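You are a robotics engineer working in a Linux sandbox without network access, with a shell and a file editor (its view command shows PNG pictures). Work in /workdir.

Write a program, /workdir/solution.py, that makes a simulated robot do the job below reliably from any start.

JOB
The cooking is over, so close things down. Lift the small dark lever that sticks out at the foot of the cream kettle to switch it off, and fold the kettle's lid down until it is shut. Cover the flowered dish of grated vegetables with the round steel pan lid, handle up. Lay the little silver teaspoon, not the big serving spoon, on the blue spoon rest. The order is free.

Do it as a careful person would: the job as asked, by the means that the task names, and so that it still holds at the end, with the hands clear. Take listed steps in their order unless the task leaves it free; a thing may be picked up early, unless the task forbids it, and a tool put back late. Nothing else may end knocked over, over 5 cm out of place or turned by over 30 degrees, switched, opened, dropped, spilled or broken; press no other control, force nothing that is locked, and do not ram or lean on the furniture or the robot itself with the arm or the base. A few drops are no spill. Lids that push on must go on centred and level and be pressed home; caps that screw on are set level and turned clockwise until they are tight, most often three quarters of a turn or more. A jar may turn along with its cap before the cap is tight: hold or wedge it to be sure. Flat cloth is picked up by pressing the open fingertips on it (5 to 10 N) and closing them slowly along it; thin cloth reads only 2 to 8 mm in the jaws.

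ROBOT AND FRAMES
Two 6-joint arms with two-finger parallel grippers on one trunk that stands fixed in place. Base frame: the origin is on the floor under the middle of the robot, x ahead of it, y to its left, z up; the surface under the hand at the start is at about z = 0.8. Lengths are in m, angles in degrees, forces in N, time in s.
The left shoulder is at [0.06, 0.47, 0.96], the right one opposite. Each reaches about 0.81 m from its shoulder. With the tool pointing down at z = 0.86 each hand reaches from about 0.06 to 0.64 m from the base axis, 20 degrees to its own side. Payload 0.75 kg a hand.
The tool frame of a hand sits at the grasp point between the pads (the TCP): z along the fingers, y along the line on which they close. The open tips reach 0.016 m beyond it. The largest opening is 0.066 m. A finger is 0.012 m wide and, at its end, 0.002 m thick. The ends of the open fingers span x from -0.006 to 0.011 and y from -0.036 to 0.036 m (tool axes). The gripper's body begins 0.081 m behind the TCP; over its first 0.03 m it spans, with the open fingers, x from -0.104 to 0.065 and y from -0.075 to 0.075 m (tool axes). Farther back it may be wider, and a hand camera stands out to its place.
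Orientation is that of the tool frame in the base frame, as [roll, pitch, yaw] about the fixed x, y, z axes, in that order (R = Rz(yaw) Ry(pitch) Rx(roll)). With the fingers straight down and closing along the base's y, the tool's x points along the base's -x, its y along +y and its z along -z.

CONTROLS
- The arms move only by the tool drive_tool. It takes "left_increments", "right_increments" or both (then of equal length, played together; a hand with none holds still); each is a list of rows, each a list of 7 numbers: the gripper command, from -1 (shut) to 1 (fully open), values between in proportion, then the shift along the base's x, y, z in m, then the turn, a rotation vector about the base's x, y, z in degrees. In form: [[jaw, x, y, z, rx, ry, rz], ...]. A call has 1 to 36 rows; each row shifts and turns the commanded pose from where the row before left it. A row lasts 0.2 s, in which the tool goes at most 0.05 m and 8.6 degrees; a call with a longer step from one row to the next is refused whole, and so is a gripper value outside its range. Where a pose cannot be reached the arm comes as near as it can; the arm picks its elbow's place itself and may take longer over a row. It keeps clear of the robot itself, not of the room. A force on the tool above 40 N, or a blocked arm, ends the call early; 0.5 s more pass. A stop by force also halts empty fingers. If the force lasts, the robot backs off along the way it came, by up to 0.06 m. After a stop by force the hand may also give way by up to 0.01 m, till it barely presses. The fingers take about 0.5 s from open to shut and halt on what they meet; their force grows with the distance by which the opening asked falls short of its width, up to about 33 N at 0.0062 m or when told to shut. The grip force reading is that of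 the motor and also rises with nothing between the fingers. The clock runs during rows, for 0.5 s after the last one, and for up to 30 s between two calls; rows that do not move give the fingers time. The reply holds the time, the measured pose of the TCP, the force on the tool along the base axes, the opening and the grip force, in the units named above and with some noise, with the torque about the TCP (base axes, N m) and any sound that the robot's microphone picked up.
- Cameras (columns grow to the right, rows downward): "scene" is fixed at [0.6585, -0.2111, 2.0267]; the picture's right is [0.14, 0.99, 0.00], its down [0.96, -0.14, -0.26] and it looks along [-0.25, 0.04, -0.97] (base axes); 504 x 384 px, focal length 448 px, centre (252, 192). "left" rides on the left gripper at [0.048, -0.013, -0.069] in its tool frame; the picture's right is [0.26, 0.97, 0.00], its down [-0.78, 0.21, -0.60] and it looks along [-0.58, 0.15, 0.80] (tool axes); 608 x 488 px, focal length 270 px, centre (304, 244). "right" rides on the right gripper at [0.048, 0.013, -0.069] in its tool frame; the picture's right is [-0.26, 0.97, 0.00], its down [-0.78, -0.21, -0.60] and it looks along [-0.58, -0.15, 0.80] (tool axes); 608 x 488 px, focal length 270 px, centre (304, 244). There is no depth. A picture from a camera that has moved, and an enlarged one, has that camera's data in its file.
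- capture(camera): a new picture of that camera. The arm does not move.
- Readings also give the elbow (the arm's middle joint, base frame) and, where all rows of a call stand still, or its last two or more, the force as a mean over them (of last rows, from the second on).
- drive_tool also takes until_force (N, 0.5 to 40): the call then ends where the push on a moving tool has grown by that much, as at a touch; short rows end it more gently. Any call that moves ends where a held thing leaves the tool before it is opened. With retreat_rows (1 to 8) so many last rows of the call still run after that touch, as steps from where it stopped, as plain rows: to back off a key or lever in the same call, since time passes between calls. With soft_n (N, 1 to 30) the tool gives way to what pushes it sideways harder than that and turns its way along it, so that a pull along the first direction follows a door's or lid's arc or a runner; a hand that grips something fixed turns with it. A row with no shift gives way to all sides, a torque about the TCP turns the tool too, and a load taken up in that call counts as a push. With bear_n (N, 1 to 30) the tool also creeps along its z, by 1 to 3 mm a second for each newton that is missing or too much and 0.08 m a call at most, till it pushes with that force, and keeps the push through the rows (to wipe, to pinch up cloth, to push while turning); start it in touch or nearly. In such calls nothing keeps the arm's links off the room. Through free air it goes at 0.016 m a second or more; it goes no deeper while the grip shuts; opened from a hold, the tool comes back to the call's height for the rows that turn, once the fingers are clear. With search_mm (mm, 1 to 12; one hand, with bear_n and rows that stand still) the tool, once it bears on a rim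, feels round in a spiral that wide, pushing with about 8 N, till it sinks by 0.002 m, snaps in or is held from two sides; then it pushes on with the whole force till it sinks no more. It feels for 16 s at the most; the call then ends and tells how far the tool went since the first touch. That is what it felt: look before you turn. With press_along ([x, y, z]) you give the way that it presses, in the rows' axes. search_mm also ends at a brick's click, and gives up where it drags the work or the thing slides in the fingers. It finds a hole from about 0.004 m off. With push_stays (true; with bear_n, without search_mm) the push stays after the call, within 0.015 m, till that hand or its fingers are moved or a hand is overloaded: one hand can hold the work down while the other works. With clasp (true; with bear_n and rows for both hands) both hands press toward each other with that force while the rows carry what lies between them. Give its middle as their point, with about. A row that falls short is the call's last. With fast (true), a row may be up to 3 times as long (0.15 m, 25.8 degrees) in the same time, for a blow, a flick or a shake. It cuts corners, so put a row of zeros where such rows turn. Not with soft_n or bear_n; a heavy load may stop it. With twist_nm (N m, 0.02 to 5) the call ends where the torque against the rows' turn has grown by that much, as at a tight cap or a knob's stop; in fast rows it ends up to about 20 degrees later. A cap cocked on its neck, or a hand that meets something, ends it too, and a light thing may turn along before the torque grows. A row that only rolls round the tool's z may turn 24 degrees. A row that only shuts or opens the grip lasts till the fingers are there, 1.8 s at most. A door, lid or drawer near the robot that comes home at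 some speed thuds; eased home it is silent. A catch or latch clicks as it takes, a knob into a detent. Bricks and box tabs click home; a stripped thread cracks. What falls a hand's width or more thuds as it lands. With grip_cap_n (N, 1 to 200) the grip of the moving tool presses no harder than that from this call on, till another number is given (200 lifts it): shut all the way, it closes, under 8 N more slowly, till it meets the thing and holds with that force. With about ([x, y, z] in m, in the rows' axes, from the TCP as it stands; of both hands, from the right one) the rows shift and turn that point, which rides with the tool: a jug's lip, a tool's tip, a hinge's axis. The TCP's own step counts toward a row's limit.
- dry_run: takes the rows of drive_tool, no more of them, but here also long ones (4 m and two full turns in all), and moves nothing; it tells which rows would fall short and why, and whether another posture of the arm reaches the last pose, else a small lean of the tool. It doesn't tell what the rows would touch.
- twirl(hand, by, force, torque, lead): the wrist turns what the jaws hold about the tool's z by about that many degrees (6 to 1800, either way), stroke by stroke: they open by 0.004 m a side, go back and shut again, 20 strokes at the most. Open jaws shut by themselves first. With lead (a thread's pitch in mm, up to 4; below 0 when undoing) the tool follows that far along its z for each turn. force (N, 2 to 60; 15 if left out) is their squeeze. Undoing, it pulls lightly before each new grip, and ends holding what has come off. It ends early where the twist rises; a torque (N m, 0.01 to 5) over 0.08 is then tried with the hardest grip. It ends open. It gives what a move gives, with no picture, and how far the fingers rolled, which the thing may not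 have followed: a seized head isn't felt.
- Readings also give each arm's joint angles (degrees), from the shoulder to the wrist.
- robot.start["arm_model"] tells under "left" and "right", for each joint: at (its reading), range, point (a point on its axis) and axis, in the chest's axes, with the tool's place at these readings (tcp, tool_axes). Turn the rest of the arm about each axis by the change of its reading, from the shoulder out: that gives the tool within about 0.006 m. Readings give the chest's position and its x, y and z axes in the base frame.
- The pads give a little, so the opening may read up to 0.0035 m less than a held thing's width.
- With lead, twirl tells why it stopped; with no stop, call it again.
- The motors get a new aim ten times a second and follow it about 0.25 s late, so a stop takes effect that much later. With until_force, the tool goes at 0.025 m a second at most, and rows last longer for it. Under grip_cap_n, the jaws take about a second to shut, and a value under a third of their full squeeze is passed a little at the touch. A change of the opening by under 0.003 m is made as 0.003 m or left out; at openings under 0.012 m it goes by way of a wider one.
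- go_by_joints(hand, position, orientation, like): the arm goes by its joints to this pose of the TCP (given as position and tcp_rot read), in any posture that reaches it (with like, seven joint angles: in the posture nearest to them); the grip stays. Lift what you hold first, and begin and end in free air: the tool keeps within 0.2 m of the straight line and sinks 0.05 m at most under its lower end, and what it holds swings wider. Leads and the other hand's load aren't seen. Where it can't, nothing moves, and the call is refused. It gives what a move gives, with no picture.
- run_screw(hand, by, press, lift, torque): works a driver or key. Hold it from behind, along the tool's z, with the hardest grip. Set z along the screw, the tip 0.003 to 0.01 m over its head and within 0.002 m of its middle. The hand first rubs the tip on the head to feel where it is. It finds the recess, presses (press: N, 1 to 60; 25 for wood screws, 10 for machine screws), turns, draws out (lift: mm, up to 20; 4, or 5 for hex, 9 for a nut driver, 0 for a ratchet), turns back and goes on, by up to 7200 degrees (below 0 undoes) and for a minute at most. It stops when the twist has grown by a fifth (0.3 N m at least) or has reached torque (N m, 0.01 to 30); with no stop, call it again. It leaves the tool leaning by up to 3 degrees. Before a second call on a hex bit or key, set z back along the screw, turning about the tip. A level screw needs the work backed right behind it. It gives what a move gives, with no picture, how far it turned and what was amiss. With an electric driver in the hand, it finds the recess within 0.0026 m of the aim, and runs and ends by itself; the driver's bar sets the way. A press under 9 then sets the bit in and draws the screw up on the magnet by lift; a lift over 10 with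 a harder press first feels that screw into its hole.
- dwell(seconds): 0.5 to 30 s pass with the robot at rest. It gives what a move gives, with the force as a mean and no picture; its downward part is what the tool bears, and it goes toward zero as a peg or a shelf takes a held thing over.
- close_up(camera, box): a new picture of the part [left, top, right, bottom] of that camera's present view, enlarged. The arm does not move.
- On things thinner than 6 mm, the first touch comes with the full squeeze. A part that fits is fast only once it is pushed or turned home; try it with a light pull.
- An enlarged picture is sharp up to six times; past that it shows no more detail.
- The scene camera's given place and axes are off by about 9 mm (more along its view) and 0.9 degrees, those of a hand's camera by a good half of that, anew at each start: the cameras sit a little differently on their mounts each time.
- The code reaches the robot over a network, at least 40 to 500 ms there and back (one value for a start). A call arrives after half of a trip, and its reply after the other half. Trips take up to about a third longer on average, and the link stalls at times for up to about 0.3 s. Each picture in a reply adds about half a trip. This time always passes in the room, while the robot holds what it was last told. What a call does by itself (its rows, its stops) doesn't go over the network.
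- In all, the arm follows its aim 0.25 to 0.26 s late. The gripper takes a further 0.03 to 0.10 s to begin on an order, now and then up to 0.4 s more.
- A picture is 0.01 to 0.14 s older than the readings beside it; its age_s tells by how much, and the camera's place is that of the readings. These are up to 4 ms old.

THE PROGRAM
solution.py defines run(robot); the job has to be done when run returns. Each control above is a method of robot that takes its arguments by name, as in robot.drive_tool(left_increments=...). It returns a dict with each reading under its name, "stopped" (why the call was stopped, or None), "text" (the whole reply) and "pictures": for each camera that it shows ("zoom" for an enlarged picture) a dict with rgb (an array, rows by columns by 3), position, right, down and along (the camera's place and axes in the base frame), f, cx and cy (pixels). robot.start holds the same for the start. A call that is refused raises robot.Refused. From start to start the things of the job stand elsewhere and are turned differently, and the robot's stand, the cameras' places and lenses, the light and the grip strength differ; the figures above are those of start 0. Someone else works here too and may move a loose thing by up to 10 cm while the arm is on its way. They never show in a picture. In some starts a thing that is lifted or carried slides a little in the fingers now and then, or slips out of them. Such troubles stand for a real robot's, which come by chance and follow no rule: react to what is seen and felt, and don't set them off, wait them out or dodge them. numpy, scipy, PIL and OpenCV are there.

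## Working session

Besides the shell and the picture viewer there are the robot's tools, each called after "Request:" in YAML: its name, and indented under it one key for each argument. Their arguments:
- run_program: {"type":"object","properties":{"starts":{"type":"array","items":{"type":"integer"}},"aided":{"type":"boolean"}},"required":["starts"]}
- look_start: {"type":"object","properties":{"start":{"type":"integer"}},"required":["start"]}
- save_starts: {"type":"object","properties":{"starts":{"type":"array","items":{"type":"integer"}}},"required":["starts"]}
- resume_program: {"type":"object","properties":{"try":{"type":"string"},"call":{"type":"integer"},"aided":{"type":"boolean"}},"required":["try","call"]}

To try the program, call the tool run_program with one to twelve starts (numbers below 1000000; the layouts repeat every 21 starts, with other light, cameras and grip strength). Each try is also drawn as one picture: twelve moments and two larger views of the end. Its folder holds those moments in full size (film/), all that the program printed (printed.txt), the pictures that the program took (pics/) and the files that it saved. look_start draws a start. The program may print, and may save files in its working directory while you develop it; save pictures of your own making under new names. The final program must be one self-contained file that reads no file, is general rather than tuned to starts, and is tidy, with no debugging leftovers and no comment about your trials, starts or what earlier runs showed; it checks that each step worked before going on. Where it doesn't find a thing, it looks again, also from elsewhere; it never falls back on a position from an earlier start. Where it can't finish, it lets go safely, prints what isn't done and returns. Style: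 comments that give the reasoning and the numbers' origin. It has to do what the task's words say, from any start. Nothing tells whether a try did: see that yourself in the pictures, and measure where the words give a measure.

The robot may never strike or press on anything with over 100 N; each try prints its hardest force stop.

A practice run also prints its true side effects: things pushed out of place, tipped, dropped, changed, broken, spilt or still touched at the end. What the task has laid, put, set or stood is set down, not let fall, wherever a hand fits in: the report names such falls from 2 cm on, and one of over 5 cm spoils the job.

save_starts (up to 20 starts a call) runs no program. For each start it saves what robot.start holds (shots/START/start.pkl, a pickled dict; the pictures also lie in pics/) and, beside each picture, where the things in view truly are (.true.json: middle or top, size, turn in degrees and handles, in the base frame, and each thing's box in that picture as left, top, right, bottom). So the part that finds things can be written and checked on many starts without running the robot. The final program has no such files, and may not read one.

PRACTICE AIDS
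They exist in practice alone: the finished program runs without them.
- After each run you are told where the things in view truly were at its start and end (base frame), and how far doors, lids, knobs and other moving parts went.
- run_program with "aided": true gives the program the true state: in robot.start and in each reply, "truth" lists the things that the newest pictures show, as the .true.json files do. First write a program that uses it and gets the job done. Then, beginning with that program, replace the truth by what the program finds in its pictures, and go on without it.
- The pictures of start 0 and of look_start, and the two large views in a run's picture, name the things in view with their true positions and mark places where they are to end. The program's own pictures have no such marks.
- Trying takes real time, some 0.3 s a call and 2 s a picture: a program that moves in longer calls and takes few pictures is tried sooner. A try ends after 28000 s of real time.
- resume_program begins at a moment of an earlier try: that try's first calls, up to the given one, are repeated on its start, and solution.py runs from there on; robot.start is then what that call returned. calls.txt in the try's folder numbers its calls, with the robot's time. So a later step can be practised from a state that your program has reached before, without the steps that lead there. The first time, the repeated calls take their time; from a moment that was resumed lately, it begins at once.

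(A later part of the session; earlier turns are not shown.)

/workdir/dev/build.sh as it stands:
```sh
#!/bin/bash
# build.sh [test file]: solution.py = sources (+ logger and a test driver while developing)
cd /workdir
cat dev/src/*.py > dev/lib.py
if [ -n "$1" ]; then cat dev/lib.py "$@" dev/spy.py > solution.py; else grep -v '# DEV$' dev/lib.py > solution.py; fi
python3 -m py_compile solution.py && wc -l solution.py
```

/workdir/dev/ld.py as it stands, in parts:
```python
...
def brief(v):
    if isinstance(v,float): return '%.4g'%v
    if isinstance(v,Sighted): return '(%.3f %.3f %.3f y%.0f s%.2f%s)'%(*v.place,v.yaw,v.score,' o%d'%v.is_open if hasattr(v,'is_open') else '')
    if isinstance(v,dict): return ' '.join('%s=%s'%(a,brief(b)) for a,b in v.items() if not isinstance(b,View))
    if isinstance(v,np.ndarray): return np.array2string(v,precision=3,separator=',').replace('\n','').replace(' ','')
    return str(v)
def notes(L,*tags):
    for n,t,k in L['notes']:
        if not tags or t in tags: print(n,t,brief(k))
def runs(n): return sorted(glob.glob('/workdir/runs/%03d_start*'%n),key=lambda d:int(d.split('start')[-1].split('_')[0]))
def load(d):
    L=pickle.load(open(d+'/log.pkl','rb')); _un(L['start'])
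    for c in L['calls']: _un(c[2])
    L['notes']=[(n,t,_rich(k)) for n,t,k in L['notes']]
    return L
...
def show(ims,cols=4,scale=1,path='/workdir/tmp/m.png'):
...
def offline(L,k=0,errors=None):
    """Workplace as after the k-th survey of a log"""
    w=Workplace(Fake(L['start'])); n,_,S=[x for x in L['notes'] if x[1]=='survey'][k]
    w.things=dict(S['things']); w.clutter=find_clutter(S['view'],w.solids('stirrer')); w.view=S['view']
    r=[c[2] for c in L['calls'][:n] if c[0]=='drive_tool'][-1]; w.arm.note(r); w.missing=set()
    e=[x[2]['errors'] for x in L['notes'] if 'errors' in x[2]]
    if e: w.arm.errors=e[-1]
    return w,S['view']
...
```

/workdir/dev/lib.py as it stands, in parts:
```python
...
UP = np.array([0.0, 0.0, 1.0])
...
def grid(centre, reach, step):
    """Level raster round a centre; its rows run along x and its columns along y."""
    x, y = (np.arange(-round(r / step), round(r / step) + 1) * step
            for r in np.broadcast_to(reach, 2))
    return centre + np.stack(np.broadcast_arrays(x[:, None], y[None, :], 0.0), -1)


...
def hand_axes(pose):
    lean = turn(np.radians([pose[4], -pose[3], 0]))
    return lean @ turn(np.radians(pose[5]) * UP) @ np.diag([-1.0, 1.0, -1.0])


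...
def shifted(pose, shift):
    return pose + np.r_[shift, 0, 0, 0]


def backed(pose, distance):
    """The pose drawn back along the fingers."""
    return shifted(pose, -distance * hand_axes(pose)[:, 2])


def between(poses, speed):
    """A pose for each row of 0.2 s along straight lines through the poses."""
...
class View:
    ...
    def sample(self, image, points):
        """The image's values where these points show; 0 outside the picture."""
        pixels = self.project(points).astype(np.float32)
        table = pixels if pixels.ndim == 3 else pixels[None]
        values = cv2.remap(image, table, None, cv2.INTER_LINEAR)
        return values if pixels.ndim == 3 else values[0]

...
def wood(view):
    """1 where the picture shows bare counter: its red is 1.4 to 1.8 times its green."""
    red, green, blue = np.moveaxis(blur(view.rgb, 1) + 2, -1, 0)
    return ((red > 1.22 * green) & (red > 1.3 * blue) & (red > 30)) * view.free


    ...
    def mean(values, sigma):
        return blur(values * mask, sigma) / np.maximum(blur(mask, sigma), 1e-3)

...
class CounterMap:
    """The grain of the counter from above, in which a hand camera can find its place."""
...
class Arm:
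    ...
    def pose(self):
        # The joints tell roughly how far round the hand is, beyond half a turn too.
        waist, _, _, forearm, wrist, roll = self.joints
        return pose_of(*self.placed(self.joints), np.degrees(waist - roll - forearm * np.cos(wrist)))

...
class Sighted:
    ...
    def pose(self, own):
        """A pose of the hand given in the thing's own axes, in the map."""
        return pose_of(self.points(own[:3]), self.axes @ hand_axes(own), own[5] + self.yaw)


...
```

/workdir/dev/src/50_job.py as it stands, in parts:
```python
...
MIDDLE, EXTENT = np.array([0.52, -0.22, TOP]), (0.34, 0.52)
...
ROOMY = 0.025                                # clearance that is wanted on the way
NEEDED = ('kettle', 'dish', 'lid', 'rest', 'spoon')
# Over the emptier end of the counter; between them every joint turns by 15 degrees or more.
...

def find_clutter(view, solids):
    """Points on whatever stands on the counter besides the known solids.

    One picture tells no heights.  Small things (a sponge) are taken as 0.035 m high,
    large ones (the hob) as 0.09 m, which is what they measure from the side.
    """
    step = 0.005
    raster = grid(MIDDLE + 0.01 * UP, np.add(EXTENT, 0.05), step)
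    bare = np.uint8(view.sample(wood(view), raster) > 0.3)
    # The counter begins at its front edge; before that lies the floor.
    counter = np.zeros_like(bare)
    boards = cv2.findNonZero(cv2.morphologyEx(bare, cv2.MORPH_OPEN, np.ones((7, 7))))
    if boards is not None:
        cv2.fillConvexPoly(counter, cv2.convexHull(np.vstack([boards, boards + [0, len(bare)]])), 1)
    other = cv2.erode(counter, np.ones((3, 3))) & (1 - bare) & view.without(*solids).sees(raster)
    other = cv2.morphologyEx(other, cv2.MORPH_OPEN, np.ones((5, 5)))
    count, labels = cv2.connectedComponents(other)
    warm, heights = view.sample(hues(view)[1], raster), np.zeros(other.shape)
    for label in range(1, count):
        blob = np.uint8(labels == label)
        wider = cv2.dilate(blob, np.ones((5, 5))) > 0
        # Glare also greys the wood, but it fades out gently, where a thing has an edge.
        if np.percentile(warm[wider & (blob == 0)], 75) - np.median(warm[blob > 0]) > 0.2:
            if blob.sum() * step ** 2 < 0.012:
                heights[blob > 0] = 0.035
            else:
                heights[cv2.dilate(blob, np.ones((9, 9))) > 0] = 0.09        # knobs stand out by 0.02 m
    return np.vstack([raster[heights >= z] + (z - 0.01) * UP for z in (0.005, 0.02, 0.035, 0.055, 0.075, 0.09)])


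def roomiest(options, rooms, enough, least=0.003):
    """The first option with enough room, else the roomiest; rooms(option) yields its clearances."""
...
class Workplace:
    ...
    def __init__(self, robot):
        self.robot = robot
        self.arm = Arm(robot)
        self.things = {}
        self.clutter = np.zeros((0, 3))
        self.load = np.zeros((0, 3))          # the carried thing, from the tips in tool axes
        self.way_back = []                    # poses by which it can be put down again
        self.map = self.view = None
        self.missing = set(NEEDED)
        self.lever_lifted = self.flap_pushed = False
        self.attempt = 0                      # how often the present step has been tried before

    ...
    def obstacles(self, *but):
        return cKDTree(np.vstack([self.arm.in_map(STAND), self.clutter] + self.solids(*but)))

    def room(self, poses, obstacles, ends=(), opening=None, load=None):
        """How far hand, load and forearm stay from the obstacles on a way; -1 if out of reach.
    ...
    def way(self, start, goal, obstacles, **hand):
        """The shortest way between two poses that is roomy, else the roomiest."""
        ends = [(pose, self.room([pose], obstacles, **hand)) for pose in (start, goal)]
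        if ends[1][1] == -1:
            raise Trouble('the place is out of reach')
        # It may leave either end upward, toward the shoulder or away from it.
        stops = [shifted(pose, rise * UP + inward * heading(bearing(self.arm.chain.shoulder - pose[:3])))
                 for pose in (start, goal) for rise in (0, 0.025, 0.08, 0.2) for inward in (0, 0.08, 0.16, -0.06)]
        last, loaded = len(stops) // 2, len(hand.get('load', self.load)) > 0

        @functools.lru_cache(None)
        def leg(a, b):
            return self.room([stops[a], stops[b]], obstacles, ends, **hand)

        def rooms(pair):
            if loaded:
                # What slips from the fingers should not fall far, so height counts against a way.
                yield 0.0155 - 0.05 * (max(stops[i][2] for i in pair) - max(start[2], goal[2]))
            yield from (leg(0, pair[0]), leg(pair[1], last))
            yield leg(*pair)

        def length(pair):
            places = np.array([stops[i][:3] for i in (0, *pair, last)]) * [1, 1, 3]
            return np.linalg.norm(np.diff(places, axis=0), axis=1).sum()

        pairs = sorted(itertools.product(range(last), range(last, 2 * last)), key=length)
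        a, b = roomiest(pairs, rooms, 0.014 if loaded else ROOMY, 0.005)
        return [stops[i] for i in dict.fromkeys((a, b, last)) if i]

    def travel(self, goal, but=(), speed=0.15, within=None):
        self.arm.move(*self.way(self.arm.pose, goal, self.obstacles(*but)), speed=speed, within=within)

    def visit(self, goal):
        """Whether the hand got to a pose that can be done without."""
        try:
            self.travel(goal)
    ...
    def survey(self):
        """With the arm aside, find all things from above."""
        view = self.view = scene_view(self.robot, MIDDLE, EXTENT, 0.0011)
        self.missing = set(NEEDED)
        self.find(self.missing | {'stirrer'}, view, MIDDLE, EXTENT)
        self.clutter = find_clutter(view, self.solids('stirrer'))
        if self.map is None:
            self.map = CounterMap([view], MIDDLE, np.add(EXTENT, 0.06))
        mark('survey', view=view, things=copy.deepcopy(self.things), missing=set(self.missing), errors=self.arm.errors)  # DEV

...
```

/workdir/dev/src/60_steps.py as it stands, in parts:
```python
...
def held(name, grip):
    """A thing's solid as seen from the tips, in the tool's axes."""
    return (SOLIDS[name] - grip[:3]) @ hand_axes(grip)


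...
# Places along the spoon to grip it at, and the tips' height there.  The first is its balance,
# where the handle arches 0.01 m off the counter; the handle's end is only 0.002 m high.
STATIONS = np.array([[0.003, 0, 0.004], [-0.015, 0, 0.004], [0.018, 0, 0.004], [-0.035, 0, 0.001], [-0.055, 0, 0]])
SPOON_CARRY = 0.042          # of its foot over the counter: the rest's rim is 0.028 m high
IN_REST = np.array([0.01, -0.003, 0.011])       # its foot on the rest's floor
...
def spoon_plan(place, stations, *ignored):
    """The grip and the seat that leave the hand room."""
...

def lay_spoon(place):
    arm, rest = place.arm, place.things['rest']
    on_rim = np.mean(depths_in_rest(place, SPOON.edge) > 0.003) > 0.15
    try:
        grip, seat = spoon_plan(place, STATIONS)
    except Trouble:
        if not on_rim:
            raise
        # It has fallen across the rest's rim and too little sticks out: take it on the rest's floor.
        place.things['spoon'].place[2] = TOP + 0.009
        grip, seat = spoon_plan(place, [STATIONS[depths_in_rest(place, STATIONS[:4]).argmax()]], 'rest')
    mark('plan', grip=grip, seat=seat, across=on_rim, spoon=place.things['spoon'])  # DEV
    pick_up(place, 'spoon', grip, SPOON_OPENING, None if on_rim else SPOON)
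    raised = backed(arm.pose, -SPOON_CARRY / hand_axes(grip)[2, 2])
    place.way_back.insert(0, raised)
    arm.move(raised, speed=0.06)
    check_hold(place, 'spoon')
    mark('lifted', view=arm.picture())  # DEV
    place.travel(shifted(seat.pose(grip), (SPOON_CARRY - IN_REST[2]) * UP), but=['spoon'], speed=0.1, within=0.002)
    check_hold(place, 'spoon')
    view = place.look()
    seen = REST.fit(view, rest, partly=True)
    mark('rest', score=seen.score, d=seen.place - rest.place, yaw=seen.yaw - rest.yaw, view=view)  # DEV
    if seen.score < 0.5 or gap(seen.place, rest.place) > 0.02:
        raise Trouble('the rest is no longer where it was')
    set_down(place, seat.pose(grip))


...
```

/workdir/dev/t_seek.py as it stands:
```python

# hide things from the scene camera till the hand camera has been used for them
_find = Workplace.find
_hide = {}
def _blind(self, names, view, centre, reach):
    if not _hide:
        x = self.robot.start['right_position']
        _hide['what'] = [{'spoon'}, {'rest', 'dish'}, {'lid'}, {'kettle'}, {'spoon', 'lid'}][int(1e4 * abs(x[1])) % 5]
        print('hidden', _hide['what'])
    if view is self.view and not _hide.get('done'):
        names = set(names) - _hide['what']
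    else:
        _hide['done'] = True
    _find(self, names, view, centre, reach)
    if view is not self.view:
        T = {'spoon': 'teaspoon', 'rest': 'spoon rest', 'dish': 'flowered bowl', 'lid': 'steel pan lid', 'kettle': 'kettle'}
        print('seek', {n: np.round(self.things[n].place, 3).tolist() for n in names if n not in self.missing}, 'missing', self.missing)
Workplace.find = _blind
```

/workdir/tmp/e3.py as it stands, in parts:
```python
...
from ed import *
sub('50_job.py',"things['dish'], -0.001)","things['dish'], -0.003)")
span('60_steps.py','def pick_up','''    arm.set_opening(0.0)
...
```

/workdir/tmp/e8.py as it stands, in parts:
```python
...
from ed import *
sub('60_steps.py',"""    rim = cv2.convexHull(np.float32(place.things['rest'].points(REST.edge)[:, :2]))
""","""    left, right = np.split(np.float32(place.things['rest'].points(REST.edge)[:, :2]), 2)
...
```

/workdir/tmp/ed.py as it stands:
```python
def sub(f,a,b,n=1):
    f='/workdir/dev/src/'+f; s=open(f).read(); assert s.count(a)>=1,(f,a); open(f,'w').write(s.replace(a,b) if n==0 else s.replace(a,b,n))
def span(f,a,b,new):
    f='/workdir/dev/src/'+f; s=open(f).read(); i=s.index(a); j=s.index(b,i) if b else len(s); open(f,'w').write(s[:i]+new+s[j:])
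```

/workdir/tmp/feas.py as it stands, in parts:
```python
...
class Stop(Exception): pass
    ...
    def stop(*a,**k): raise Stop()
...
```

Request:
run_program:
  starts: [1,3,7,8,12,13]
  aided: true

```text
start 1: the program ran to its end; ended at 75 s after 39 calls; force stops 0; side effects: none; picture: runs/019_start1/film.png
truly, at the start (base frame, m): kettle switch middle [0.344, 0.075, 0.829], turned to 14.0 degrees (shut 0.0, open 14.0); kettle lid middle [0.441, 0.077, 1.072], turned to 81.7 degrees (shut 0.0, open 82.0); steel pan lid middle [0.66, -0.082, 0.817], turned -90.0 degrees; flowered bowl middle [0.426, -0.12, 0.825], turned 92.0 degrees; teaspoon middle [0.294, -0.045, 0.807], turned -83.0 degrees; spoon rest middle [0.369, -0.384, 0.814], turned 138.0 degrees; place mat middle [0.362, 0.655, 0.803], turned -90.0 degrees; kettle middle [0.44, 0.099, 0.914], turned -90.0 degrees
truly, at the end (base frame, m): kettle switch middle [0.344, 0.075, 0.829], turned to 14.0 degrees (shut 0.0, open 14.0); kettle lid middle [0.441, 0.077, 1.072], turned to 81.7 degrees (shut 0.0, open 82.0); steel pan lid middle [0.66, -0.082, 0.817], turned -90.0 degrees; flowered bowl middle [0.426, -0.12, 0.825], turned 92.0 degrees; teaspoon middle [0.367, -0.373, 0.817], turned 137.0 degrees; spoon rest middle [0.369, -0.384, 0.814], turned 137.0 degrees; place mat middle [0.362, 0.655, 0.803], turned -90.0 degrees
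truly, parts that move: kettle switch turns from 0 (shut) to 14 (open) degrees: 14 at the start, 14 to 14 on the way, 14 at the end; kettle lid turns from 0 (shut) to 82 (open) degrees: 81.7 at the start, 81.7 to 81.7 on the way, 81.7 at the end; small plate knob turns from 0 (shut) to -250 (open) degrees: -0 at the start, -0 to -0 on the way, -0 at the end
station [-0.055  0.     0.   ]
calls 39 pics 20 cpu 23

start 3: the program ran to its end; ended at 136 s after 78 calls; force stops 0; side effects: teaspoon on the floor; teaspoon was dropped, not set down; picture: runs/019_start3/film.png
truly, at the start (base frame, m): kettle switch middle [0.394, -0.025, 0.829], turned to 14.0 degrees (shut 0.0, open 14.0); kettle lid middle [0.491, -0.023, 1.072], turned to 81.7 degrees (shut 0.0, open 82.0); steel pan lid middle [0.71, -0.182, 0.817], turned -90.0 degrees; flowered bowl middle [0.51, -0.2, 0.825], turned -90.0 degrees; teaspoon middle [0.314, -0.176, 0.807], turned -99.0 degrees; spoon rest middle [0.422, -0.421, 0.814], turned 79.0 degrees; place mat middle [0.412, 0.555, 0.803], turned -90.0 degrees; kettle middle [0.49, -0.001, 0.914], turned -90.0 degrees
truly, at the end (base frame, m): kettle switch middle [0.394, -0.025, 0.829], turned to 14.0 degrees (shut 0.0, open 14.0); kettle lid middle [0.491, -0.023, 1.072], turned to 81.7 degrees (shut 0.0, open 82.0); steel pan lid middle [0.71, -0.182, 0.817], turned -90.0 degrees; flowered bowl middle [0.51, -0.2, 0.825], turned -90.0 degrees; teaspoon middle [0.278, -0.188, 0.008], turned 10.0 degrees; spoon rest middle [0.422, -0.421, 0.814], turned 79.0 degrees; sponge middle [0.6, -0.38, 0.816]; cutlery drawer middle [0.511, -0.5, 0.685], slid to 0.0 (shut 0.0, open 0.33); place mat middle [0.412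, 0.555, 0.803], turned -90.0 degrees
truly, parts that move: kettle switch turns from 0 (shut) to 14 (open) degrees: 14 at the start, 14 to 14 on the way, 14 at the end; kettle lid turns from 0 (shut) to 82 (open) degrees: 81.7 at the start, 81.7 to 81.7 on the way, 81.7 at the end; small plate knob turns from 0 (shut) to -250 (open) degrees: -0 at the start, -0 to -0 on the way, -0 at the end; cutlery drawer slides from 0 (shut) to 330 (open) mm: 0 at the start, 0 to 0 on the way, 0 at the end
station [-0.055  0.     0.   ]
the teaspoon on the rest: stopped in row 9 (right hand): the held thing left the tool
the teaspoon on the rest: not found: spoon
Not done: the teaspoon on the rest
calls 78 pics 48 cpu 55

start 7: the program ran to its end; ended at 69 s after 47 calls; force stops 0; side effects: none; picture: runs/019_start7/film.png
truly, at the start (base frame, m): kettle switch middle [0.344, 0.025, 0.829], turned to 14.0 degrees (shut 0.0, open 14.0); kettle lid middle [0.441, 0.027, 1.072], turned to 81.7 degrees (shut 0.0, open 82.0); steel pan lid middle [0.66, -0.132, 0.817], turned -90.0 degrees; flowered bowl middle [0.46, -0.15, 0.825], turned -90.0 degrees; teaspoon middle [0.322, -0.102, 0.807], turned 69.0 degrees; spoon rest middle [0.352, -0.365, 0.814], turned 51.0 degrees; kettle middle [0.44, 0.048, 0.914], turned -90.0 degrees; place mat middle [0.362, 0.605, 0.803], turned -90.0 degrees
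truly, at the end (base frame, m): kettle switch middle [0.344, 0.025, 0.829], turned to 14.0 degrees (shut 0.0, open 14.0); kettle lid middle [0.441, 0.027, 1.072], turned to 81.7 degrees (shut 0.0, open 82.0); steel pan lid middle [0.66, -0.132, 0.817], turned -90.0 degrees; flowered bowl middle [0.46, -0.15, 0.825], turned -90.0 degrees; teaspoon middle [0.365, -0.359, 0.817], turned 50.0 degrees; spoon rest middle [0.352, -0.365, 0.814], turned 51.0 degrees; place mat middle [0.362, 0.605, 0.803], turned -90.0 degrees
truly, parts that move: kettle switch turns from 0 (shut) to 14 (open) degrees: 14 at the start, 14 to 14 on the way, 14 at the end; kettle lid turns from 0 (shut) to 82 (open) degrees: 81.7 at the start, 81.7 to 81.7 on the way, 81.7 at the end; small plate knob turns from 0 (shut) to -250 (open) degrees: -0 at the start, -0 to -0 on the way, -0 at the end
station [-0.035  0.     0.001]
calls 47 pics 24 cpu 25

start 8: the program ran to its end; ended at 67 s after 44 calls; force stops 0; side effects: none; picture: runs/019_start8/film.png
truly, at the start (base frame, m): kettle switch middle [0.344, 0.025, 0.829], turned to 14.0 degrees (shut 0.0, open 14.0); kettle lid middle [0.441, 0.027, 1.072], turned to 81.7 degrees (shut 0.0, open 82.0); steel pan lid middle [0.66, -0.132, 0.817], turned -90.0 degrees; flowered bowl middle [0.46, -0.15, 0.825], turned -90.0 degrees; teaspoon middle [0.307, -0.111, 0.807], turned -122.0 degrees; spoon rest middle [0.358, -0.349, 0.814], turned -8.0 degrees; place mat middle [0.362, 0.605, 0.803], turned -90.0 degrees; kettle middle [0.44, 0.049, 0.914], turned -90.0 degrees
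truly, at the end (base frame, m): kettle switch middle [0.344, 0.025, 0.829], turned to 14.0 degrees (shut 0.0, open 14.0); kettle lid middle [0.441, 0.027, 1.072], turned to 81.7 degrees (shut 0.0, open 82.0); steel pan lid middle [0.66, -0.132, 0.817], turned -90.0 degrees; flowered bowl middle [0.46, -0.15, 0.825], turned -90.0 degrees; teaspoon middle [0.37, -0.357, 0.817], turned -9.0 degrees; spoon rest middle [0.358, -0.349, 0.814], turned -9.0 degrees; place mat middle [0.362, 0.605, 0.803], turned -90.0 degrees
truly, parts that move: kettle switch turns from 0 (shut) to 14 (open) degrees: 14 at the start, 14 to 14 on the way, 14 at the end; kettle lid turns from 0 (shut) to 82 (open) degrees: 81.7 at the start, 81.7 to 81.7 on the way, 81.7 at the end; small plate knob turns from 0 (shut) to -250 (open) degrees: -0 at the start, -0 to -0 on the way, -0 at the end
station [-0.055  0.     0.   ]
calls 44 pics 24 cpu 24

start 12: the program ran to its end; ended at 110 s after 53 calls; force stops 0; side effects: none; picture: runs/019_start12/film.png
truly, at the start (base frame, m): kettle switch middle [0.344, 0.025, 0.829], turned to 14.0 degrees (shut 0.0, open 14.0); kettle lid middle [0.441, 0.027, 1.072], turned to 81.7 degrees (shut 0.0, open 82.0); steel pan lid middle [0.66, -0.132, 0.817], turned -90.0 degrees; flowered bowl middle [0.46, -0.15, 0.825], turned -90.0 degrees; teaspoon middle [0.319, -0.138, 0.807], turned -78.0 degrees; spoon rest middle [0.393, -0.424, 0.814], turned -77.0 degrees; place mat middle [0.362, 0.605, 0.803], turned -90.0 degrees; kettle middle [0.44, 0.048, 0.914], turned -90.0 degrees
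truly, at the end (base frame, m): kettle switch middle [0.344, 0.025, 0.829], turned to 14.0 degrees (shut 0.0, open 14.0); kettle lid middle [0.441, 0.027, 1.072], turned to 81.7 degrees (shut 0.0, open 82.0); steel pan lid middle [0.66, -0.132, 0.817], turned -90.0 degrees; flowered bowl middle [0.46, -0.15, 0.825], turned -90.0 degrees; teaspoon middle [0.387, -0.432, 0.817], turned -78.0 degrees; spoon rest middle [0.393, -0.424, 0.814], turned -77.0 degrees; place mat middle [0.362, 0.605, 0.803], turned -90.0 degrees
truly, parts that move: kettle switch turns from 0 (shut) to 14 (open) degrees: 14 at the start, 14 to 14 on the way, 14 at the end; kettle lid turns from 0 (shut) to 82 (open) degrees: 81.7 at the start, 81.7 to 81.7 on the way, 81.7 at the end; small plate knob turns from 0 (shut) to -250 (open) degrees: -0 at the start, -0 to -0 on the way, -0 at the end
station [-0.035  0.     0.001]
the teaspoon on the rest: the spoon is no longer where it was
station [-0.035  0.     0.001]
calls 53 pics 26 cpu 33

start 13: the program ran to its end; ended at 92 s after 50 calls; force stops 0; side effects: none; picture: runs/019_start13/film.png
truly, at the start (base frame, m): kettle switch middle [0.344, 0.025, 0.829], turned to 14.0 degrees (shut 0.0, open 14.0); kettle lid middle [0.441, 0.027, 1.072], turned to 81.7 degrees (shut 0.0, open 82.0); steel pan lid middle [0.66, -0.132, 0.817], turned -90.0 degrees; flowered bowl middle [0.46, -0.15, 0.825], turned -90.0 degrees; teaspoon middle [0.274, -0.156, 0.807], turned -90.0 degrees; spoon rest middle [0.323, -0.422, 0.814], turned -125.0 degrees; place mat middle [0.362, 0.605, 0.803], turned -90.0 degrees; kettle middle [0.44, 0.048, 0.914], turned -90.0 degrees
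truly, at the end (base frame, m): kettle switch middle [0.344, 0.025, 0.829], turned to 14.0 degrees (shut 0.0, open 14.0); kettle lid middle [0.441, 0.027, 1.072], turned to 81.7 degrees (shut 0.0, open 82.0); steel pan lid middle [0.66, -0.132, 0.817], turned -90.0 degrees; flowered bowl middle [0.46, -0.15, 0.825], turned -90.0 degrees; teaspoon middle [0.31, -0.428, 0.817], turned -127.0 degrees; spoon rest middle [0.323, -0.422, 0.814], turned -125.0 degrees; place mat middle [0.362, 0.605, 0.803], turned -90.0 degrees
truly, parts that move: kettle switch turns from 0 (shut) to 14 (open) degrees: 14 at the start, 14 to 14 on the way, 14 at the end; kettle lid turns from 0 (shut) to 82 (open) degrees: 81.7 at the start, 81.7 to 81.7 on the way, 81.7 at the end; small plate knob turns from 0 (shut) to -250 (open) degrees: -0 at the start, -0 to -0 on the way, -0 at the end
station [-0.035  0.     0.001]
the teaspoon on the rest: the spoon is no longer where it was
station [-0.035  0.     0.001]
calls 50 pics 26 cpu 33
```

```bash
cd /workdir && cat > tmp/a5.py <<'E'
import sys; sys.path.insert(0,'dev')
from ld import *
ims=[]
L=load('/workdir/runs/019_start3'); notes(L,'plan','grip','trouble')
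n=[n for n,t,k in L['notes'] if t=='grip'][0]
for i in range(n-2,n+6):
    c=L['calls'][i]
    if c[0]=='drive_tool': r=c[2]; print('  ',i,len(c[1]['right_increments']),r['time'],r['right_position'],r['right_tcp_rot'],r['right_contact_force'],r['right_width'],r.get('heard'),r['stopped'])
print(np.round(L['calls'][n+2][1]['right_increments'],3))
S=[k for m,t,k in L['notes'] if t=='survey']
ims=[cv2.resize(k['view'].rgb,None,fx=.6,fy=.6) for k in S[:2]]+[k['view'].rgb for m,t,k in L['notes'] if t=='lifted']
show(ims,3,.8)
E
python3 tmp/a5.py | cut -c1-200
```

```text
19 plan grip=[-0.055,0.,0.,0.,0.,-180.] seat=(0.431 -0.403 0.811 y79 s0.00) across=False spoon=(0.316 -0.168 0.800 y262 s0.68)
30 grip name=spoon opening=0.0082 tip=[0.,0.002,0.001]
33 trouble t=stopped in row 9 (right hand): the held thing left the tool
   29 2 49.5 [0.3239, -0.1215, 0.817] [178.2, -0.3, -96.4] [3.9, 3.2, 9.0] 0.0082 None None
   30 5 51.2 [0.3239, -0.1214, 0.8552] [177.9, -0.6, -96.2] [-0.2, -1.3, -8.3] 0.0082 None None
   32 32 54.5 [0.3503, -0.2146, 0.8588] [-179.7, -1.9, -144.7] [0.7, 0.4, -0.8] 0.0 thud stopped in row 9 (right hand): the held thing left the tool; the commanded pose is now the measured one
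   33 5 56.2 [0.3496, -0.2126, 0.8962] [-179.9, -2.4, -144.6] [0.3, -0.1, -8.8] 0.0 None None
   34 20 60.9 [0.2074, -0.7019, 1.1012] [178.0, 0.0, 137.9] [-4.2, 9.2, -9.7] 0.0 None None
[[-1.     0.001 -0.014 -0.004 -0.594  0.232 -6.145]
 [-1.     0.004 -0.011 -0.    -0.212 -0.081 -5.847]
 [-1.     0.003 -0.011 -0.    -0.156 -0.023 -5.891]
 [-1.     0.003 -0.011 -0.    -0.142 -0.009 -5.901]
 [-1.     0.003 -0.011 -0.    -0.139 -0.007 -5.9  ]
 [-1.     0.003 -0.011 -0.    -0.136 -0.005 -5.899]
 [-1.     0.003 -0.011 -0.    -0.133 -0.003 -5.899]
 [-1.     0.003 -0.011 -0.    -0.13  -0.001 -5.898]
 [-1.     0.003 -0.011 -0.    -0.126  0.001 -5.897]
 [-1.     0.003 -0.011 -0.    -0.123  0.003 -5.897]
 [-1.     0.003 -0.011 -0.    -0.12   0.005 -5.896]
 [-1.     0.003 -0.011  0.    -0.117  0.007 -5.896]
 [-1.     0.003 -0.011  0.    -0.114  0.009 -5.895]
 [-1.     0.003 -0.011  0.    -0.11   0.011 -5.894]
 [-1.     0.003 -0.011  0.    -0.107  0.013 -5.894]
 [-1.     0.003 -0.011  0.    -0.104  0.015 -5.893]
 [-1.     0.003 -0.011  0.    -0.1    0.017 -5.893]
 [-1.     0.003 -0.011  0.    -0.097  0.018 -5.892]
 [-1.     0.003 -0.011  0.    -0.094  0.02  -5.892]
 [-1.     0.003 -0.011  0.    -0.09   0.022 -5.892]
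 [-1.     0.003 -0.011  0.    -0.087  0.024 -5.891]
 [-1.     0.003 -0.011  0.    -0.084  0.026 -5.891]
 [-1.     0.003 -0.011  0.    -0.08   0.028 -5.89 ]
 [-1.     0.003 -0.011  0.    -0.077  0.03  -5.89 ]
 [-1.     0.005 -0.011  0.001 -0.04  -0.102 -5.887]
 [-1.     0.003 -0.011 -0.002 -0.147  0.475 -5.885]
 [-1.     0.001 -0.011 -0.004 -0.212  0.766 -5.887]
 [-1.     0.003 -0.011  0.    -0.138  0.035 -5.886]
 [-1.     0.003 -0.011  0.    -0.135  0.04  -5.886]
 [-1.     0.003 -0.011  0.    -0.133  0.045 -5.885]
 [-1.     0.003 -0.011  0.    -0.13   0.051 -5.885]
 [-1.     0.     0.     0.     0.     0.     0.   ]]
```

View /workdir/tmp/m.png

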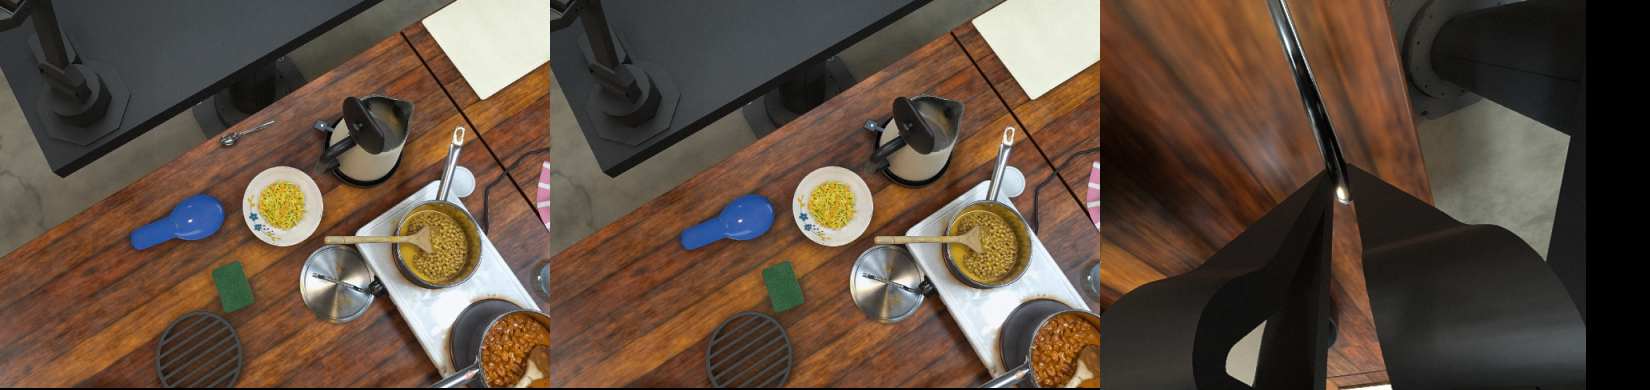

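View /workdir/runs/019_start3/film.png

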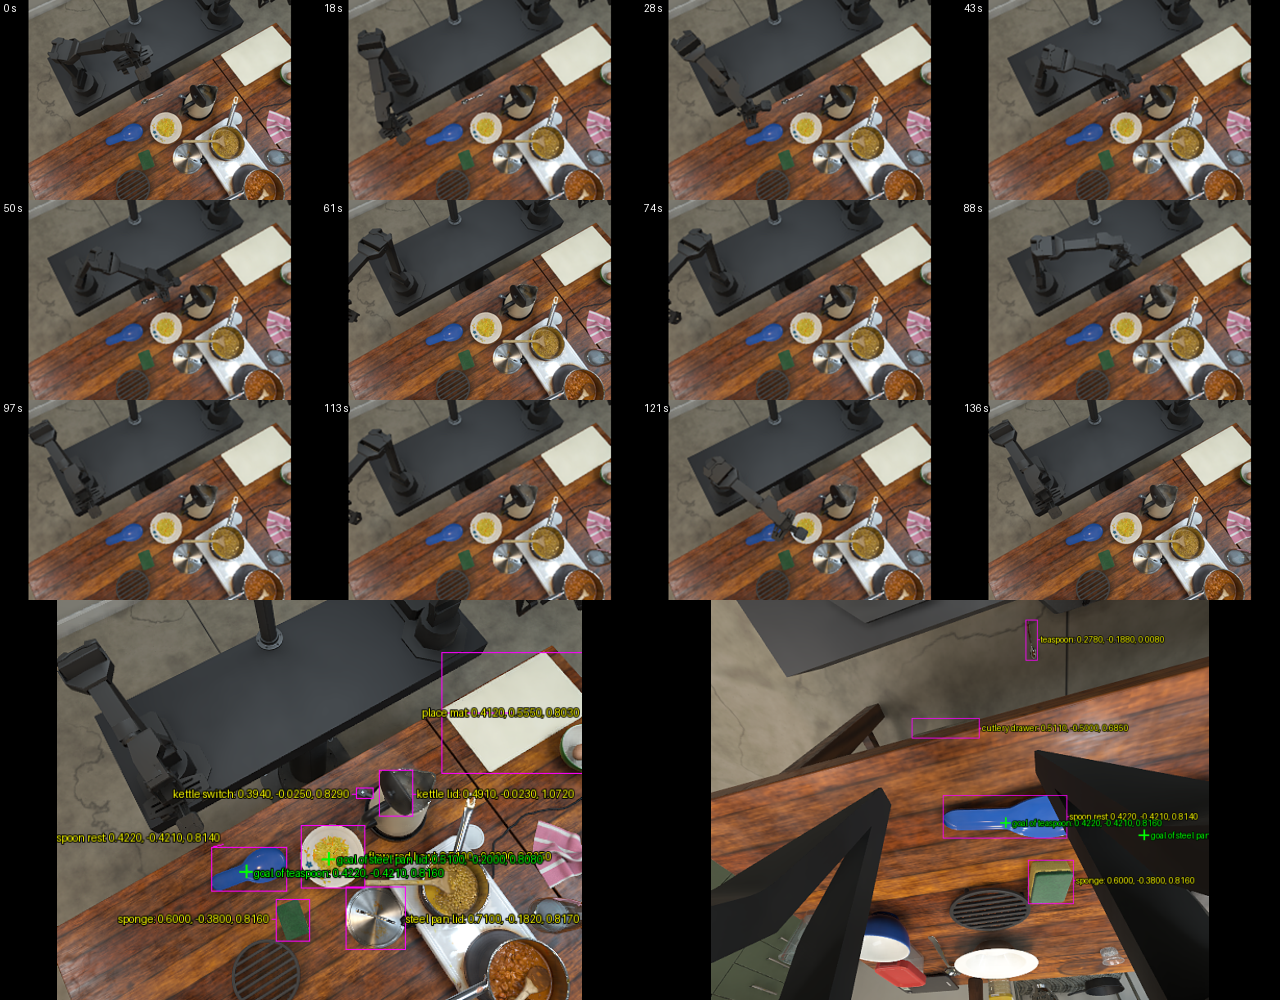

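```bash
cd /workdir && cat > tmp/e9.py <<'E'
import sys; sys.path.insert(0,'tmp')
from ed import *
sub('60_steps.py',", [-0.055, 0, 0]])","])")
sub('60_steps.py',"STATIONS[:4]","STATIONS")
sub('60_steps.py',"the handle's end is only 0.002 m high.","at the last it is only 0.004 m high.")
sub('50_job.py','def find_clutter','''def front_edge(view):
    """The x at which the counter begins: the first row of a raster that is half wood."""
    raster = grid(MIDDLE, (0.4, 0.3), 0.003)
    return raster[np.argmax(view.sample(wood(view), raster).mean(1) > 0.5), 0, 0]


def find_clutter''')
E
python3 tmp/e9.py && dev/build.sh dev/t_0.py && cat > tmp/a7.py <<'E'
import sys; sys.path.insert(0,'dev')
from ld import *
seen=set()
for d in runs(13)+runs(12)+runs(15):
    s=int(d.split('start')[-1])%21
    if s in seen: continue
    seen.add(s)
    L=load(d); w,v=offline(L,0); w.edge=edge=front_edge(v); t=time.time()
    grip,seat=spoon_plan(w,STATIONS); sp=w.things['spoon']; w.load=held('spoon',grip)
    a=backed(sp.pose(grip),-SPOON_CARRY/hand_axes(grip)[2,2]); b=shifted(seat.pose(grip),(SPOON_CARRY-IN_REST[2])*UP)
    way=w.way(a,b,w.obstacles('spoon'),opening=.005); P=between([a]+way,.05); P=np.vstack([a,P])
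    ov=[edge-(p[:3]+w.load@hand_axes(p).T)[:,0].min() for p in P]
    print(s,'edge %.3f'%edge,'com %.3f..%.3f'%(P[0,0]-edge,P[:,0].min()-edge),'overhang start %.3f max %.3f end %.3f'%(ov[0],max(ov),ov[-1]),'rise %.3f'%(P[:,2].max()-a[2]),'swing %.0f'%(b[5]-a[5]),len(way),brief(grip),'%.1fs'%(time.time()-t))
E
python3 tmp/a7.py
```

```text
1857 solution.py
0 edge 0.229 com 0.049..0.049 overhang start -0.008 max -0.008 end -0.101 rise 0.000 swing 45 1 [0.003,0.,0.004,0.,0.,-180.] 0.1s
1 edge 0.232 com 0.065..-0.013 overhang start -0.052 max 0.026 end -0.078 rise 0.000 swing -140 2 [0.003,0.,0.004,0.,0.,-180.] 0.5s
2 edge 0.211 com 0.068..0.031 overhang start -0.036 max 0.001 end -0.141 rise 0.000 swing -188 2 [0.003,0.,0.004,0.,0.,-0.] 0.3s
3 edge 0.283 com 0.033..-0.019 overhang start -0.012 max 0.040 end -0.131 rise 0.000 swing -182 2 [0.003,0.,0.004,0.,0.,-180.] 0.3s
5 edge 0.202 com 0.015..0.015 overhang start -0.001 max 0.009 end -0.053 rise 0.000 swing -156 1 [0.003,0.,0.004,0.,0.,-180.] 0.2s
6 edge 0.256 com 0.044..0.044 overhang start -0.007 max -0.007 end -0.069 rise 0.000 swing 6 1 [0.003,0.,0.004,0.,0.,0.] 0.2s
8 edge 0.217 com 0.076..0.076 overhang start -0.035 max -0.035 end -0.073 rise 0.000 swing 114 1 [0.003,0.,0.004,0.,0.,-180.] 0.2s
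9 edge 0.235 com 0.014..0.014 overhang start 0.005 max 0.005 end -0.039 rise 0.000 swing 82 1 [0.003,0.,0.004,0.,0.,-180.] 0.2s
10 edge 0.241 com 0.046..0.046 overhang start 0.008 max 0.008 end -0.020 rise 0.000 swing 47 1 [0.003,0.,0.004,0.,0.,-180.] 0.1s
12 edge 0.241 com 0.088..0.088 overhang start -0.068 max -0.068 end -0.146 rise 0.000 swing -1 1 [0.003,0.,0.004,0.,0.,-180.] 0.2s
13 edge 0.223 com 0.042..0.042 overhang start -0.027 max -0.027 end -0.036 rise 0.000 swing -36 1 [0.003,0.,0.004,0.,0.,-180.] 0.2s
14 edge 0.229 com 0.077..0.077 overhang start -0.064 max -0.062 end -0.062 rise 0.000 swing -25 1 [0.003,0.,0.004,0.,0.,-180.] 0.2s
7 edge 0.220 com 0.095..0.051 overhang start -0.066 max -0.022 end -0.085 rise 0.000 swing -19 2 [0.003,0.,0.004,0.,0.,0.] 0.3s
11 edge 0.289 com 0.045..0.045 overhang start 0.015 max 0.020 end -0.031 rise 0.000 swing 112 1 [0.003,0.,0.004,0.,0.,-180.] 0.2s
18 edge 0.217 com 0.069..0.051 overhang start -0.023 max -0.023 end -0.028 rise 0.000 swing 47 1 [0.003,0.,0.004,0.,0.,0.] 0.2s
19 edge 0.223 com 0.061..0.061 overhang start -0.037 max -0.037 end -0.059 rise 0.000 swing 73 1 [0.003,0.,0.004,0.,0.,-180.] 0.2s
4 edge 0.229 com 0.014..0.014 overhang start 0.010 max 0.010 end -0.141 rise 0.000 swing -180 1 [0.003,0.,0.004,0.,0.,-180.] 0.2s
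15 edge 0.247 com 0.083..0.083 overhang start -0.048 max -0.048 end -0.073 rise 0.000 swing -58 1 [0.003,0.,0.004,0.,0.,0.] 0.2s
16 edge 0.235 com 0.074..0.023 overhang start -0.058 max -0.007 end -0.060 rise 0.000 swing -81 2 [0.003,0.,0.004,0.,0.,0.] 0.2s
17 edge 0.232 com 0.057..0.057 overhang start -0.016 max -0.016 end -0.016 rise 0.000 swing -108 1 [0.003,0.,0.004,0.,0.,-180.] 0.2s
20 edge 0.232 com 0.028..0.028 overhang start 0.008 max 0.020 end -0.036 rise 0.000 swing -211 1 [0.003,0.,0.004,0.,0.,-180.] 0.2s
```

```bash
cd /workdir && cat > tmp/e10.py <<'E'
import sys; sys.path.insert(0,'tmp')
from ed import *
span('50_job.py','''        last, loaded = len(stops) // 2''','''    def travel(''','''        last, loaded = len(stops) // 2, len(hand.get('load', self.load)) > 0
        if loaded:
            # A long load may have to pass a narrow place first and turn afterwards.
            stops += [np.r_[stop[:3], start[3:]] for stop in stops[last:last + 8]]

        @functools.lru_cache(None)
        def leg(a, b):
            return self.room([stops[a], stops[b]], obstacles, ends, **hand)

        def rooms(pair):
            if loaded:
                # What slips from the fingers should neither fall far nor off the counter.
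                rise = max(stops[i][2] for i in pair) - max(start[2], goal[2])
                outside = min(start[0], goal[0], self.edge + OFF_EDGE) - min(stops[i][0] for i in pair)
                yield max(0.0155 - 0.05 * rise - 0.3 * max(outside, 0), 0.0055)
            yield from (leg(0, pair[0]), leg(pair[1], last))
            yield leg(*pair)

        def length(pair):
            places = np.array([stops[i][:3] for i in (0, *pair, last)]) * [1, 1, 3]
            return np.linalg.norm(np.diff(places, axis=0), axis=1).sum()

        pairs = sorted(itertools.product(range(last), range(last, len(stops))), key=length)
        a, b = roomiest(pairs, rooms, LOADED_ROOM if loaded else ROOMY, 0.005)
        return [stops[i] for i in dict.fromkeys((a, b, last)) if i]

''')
sub('50_job.py',"NEEDED = (","""LOADED_ROOM = 0.014                          # less with a load, which is carried low
OFF_EDGE = 0.05                              # how far in from the counter's edge a load is carried
NEEDED = (""")
sub('50_job.py',"self.map = self.view = None","self.map = self.view = self.edge = None")
sub('50_job.py',"            self.map = CounterMap([view], MIDDLE, np.add(EXTENT, 0.06))","            self.map, self.edge = CounterMap([view], MIDDLE, np.add(EXTENT, 0.06)), front_edge(view)")
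span('60_steps.py','''    raised = backed(arm.pose, -SPOON_CARRY''','''    place.way_back.insert(0, raised)''','''    raised = spoon_lift(place, arm.pose)
''')
sub('60_steps.py','def lay_spoon(place):','''def spoon_lift(place, pose):
    """The pose that the spoon is lifted to: where there is room, in from the counter's edge."""
    raised, others = backed(pose, -SPOON_CARRY / hand_axes(pose)[2, 2]), place.obstacles('spoon')
    for inward in np.arange(place.edge + OFF_EDGE - raised[0], 0.003, -0.01):
        if place.room([pose, shifted(raised, [inward, 0, 0])], others) > LOADED_ROOM:
            return shifted(raised, [inward, 0, 0])
    return raised


def lay_spoon(place):''')
E
python3 tmp/e10.py && dev/build.sh dev/t_0.py && sed -i 's/a=backed(sp.pose(grip),-SPOON_CARRY\/hand_axes(grip)\[2,2\])/w.arm.opening=.005; a=spoon_lift(w,sp.pose(grip))/; s/len(way),brief(grip)/[np.round(np.r_[(p-a)[:3]*100,(p-a)[5]]).astype(int).tolist() for p in way]/' tmp/a7.py && sed -i "s/w.view=S\['view'\]/w.view=S['view']; w.edge=front_edge(w.view)/" dev/ld.py && python3 tmp/a7.py
```

```text
1873 solution.py
0 edge 0.229 com 0.049..0.049 overhang start -0.008 max -0.008 end -0.101 rise 0.000 swing 45 [[7, -23, 0, 45]] 0.2s
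1 edge 0.232 com 0.065..0.065 overhang start -0.052 max -0.052 end -0.078 rise 0.000 swing -140 [[6, -32, 0, 0], [6, -32, 0, -140]] 0.5s
2 edge 0.211 com 0.068..0.068 overhang start -0.036 max -0.036 end -0.141 rise 0.000 swing -188 [[9, -32, 0, 0], [9, -32, 0, -188]] 0.5s
3 edge 0.283 com 0.050..0.050 overhang start -0.029 max -0.029 end -0.131 rise 0.000 swing -182 [[10, -23, 0, 0], [10, -23, 0, -182]] 0.5s
5 edge 0.202 com 0.050..0.050 overhang start -0.035 max -0.009 end -0.053 rise 0.000 swing -156 [[4, -25, 0, -156]] 0.2s
6 edge 0.256 com 0.050..0.050 overhang start -0.014 max -0.014 end -0.069 rise 0.000 swing 6 [[5, -29, 0, 6]] 0.2s
8 edge 0.217 com 0.076..0.076 overhang start -0.035 max -0.035 end -0.073 rise 0.000 swing 114 [[7, -24, 0, 114]] 0.2s
9 edge 0.235 com 0.050..0.050 overhang start -0.031 max -0.027 end -0.039 rise 0.000 swing 82 [[6, -25, 0, 82]] 0.1s
10 edge 0.241 com 0.050..0.050 overhang start 0.004 max 0.004 end -0.020 rise 0.000 swing 47 [[4, -17, 0, 47]] 0.2s
12 edge 0.241 com 0.088..0.088 overhang start -0.068 max -0.068 end -0.146 rise 0.000 swing -1 [[8, -30, 0, -1]] 0.2s
13 edge 0.223 com 0.050..0.050 overhang start -0.036 max -0.035 end -0.036 rise 0.000 swing -36 [[3, -27, 0, -36]] 0.2s
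14 edge 0.229 com 0.077..0.077 overhang start -0.064 max -0.062 end -0.062 rise 0.000 swing -25 [[2, -25, 0, -25]] 0.2s
7 edge 0.220 com 0.095..0.051 overhang start -0.066 max -0.022 end -0.085 rise 0.000 swing -19 [[-4, -7, 0, 0], [4, -26, 0, -19]] 0.4s
11 edge 0.289 com 0.050..0.049 overhang start 0.010 max 0.016 end -0.031 rise 0.000 swing 112 [[0, -20, 0, 112]] 0.2s
18 edge 0.217 com 0.069..0.051 overhang start -0.023 max -0.023 end -0.028 rise 0.000 swing 47 [[-2, -22, 0, 47]] 0.2s
19 edge 0.223 com 0.061..0.061 overhang start -0.037 max -0.037 end -0.059 rise 0.000 swing 73 [[6, -34, 0, 73]] 0.2s
4 edge 0.229 com 0.050..0.050 overhang start -0.026 max -0.026 end -0.141 rise 0.000 swing -180 [[11, -22, 0, 0], [11, -22, 0, -180]] 0.5s
15 edge 0.247 com 0.083..0.083 overhang start -0.048 max -0.048 end -0.073 rise 0.000 swing -58 [[3, -25, 0, -58]] 0.2s
16 edge 0.235 com 0.074..0.074 overhang start -0.058 max -0.058 end -0.060 rise 0.000 swing -81 [[6, -19, 0, 0], [6, -19, 0, -81]] 0.3s
17 edge 0.232 com 0.057..0.057 overhang start -0.016 max -0.016 end -0.016 rise 0.000 swing -108 [[2, -22, 0, -108]] 0.2s
20 edge 0.232 com 0.050..0.050 overhang start -0.014 max -0.014 end -0.036 rise 0.000 swing -211 [[5, -34, 0, 0], [5, -34, 0, -211]] 0.5s
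```

```bash
cd /workdir && dev/build.sh dev/t_seek.py
```

```text
1891 solution.py
```

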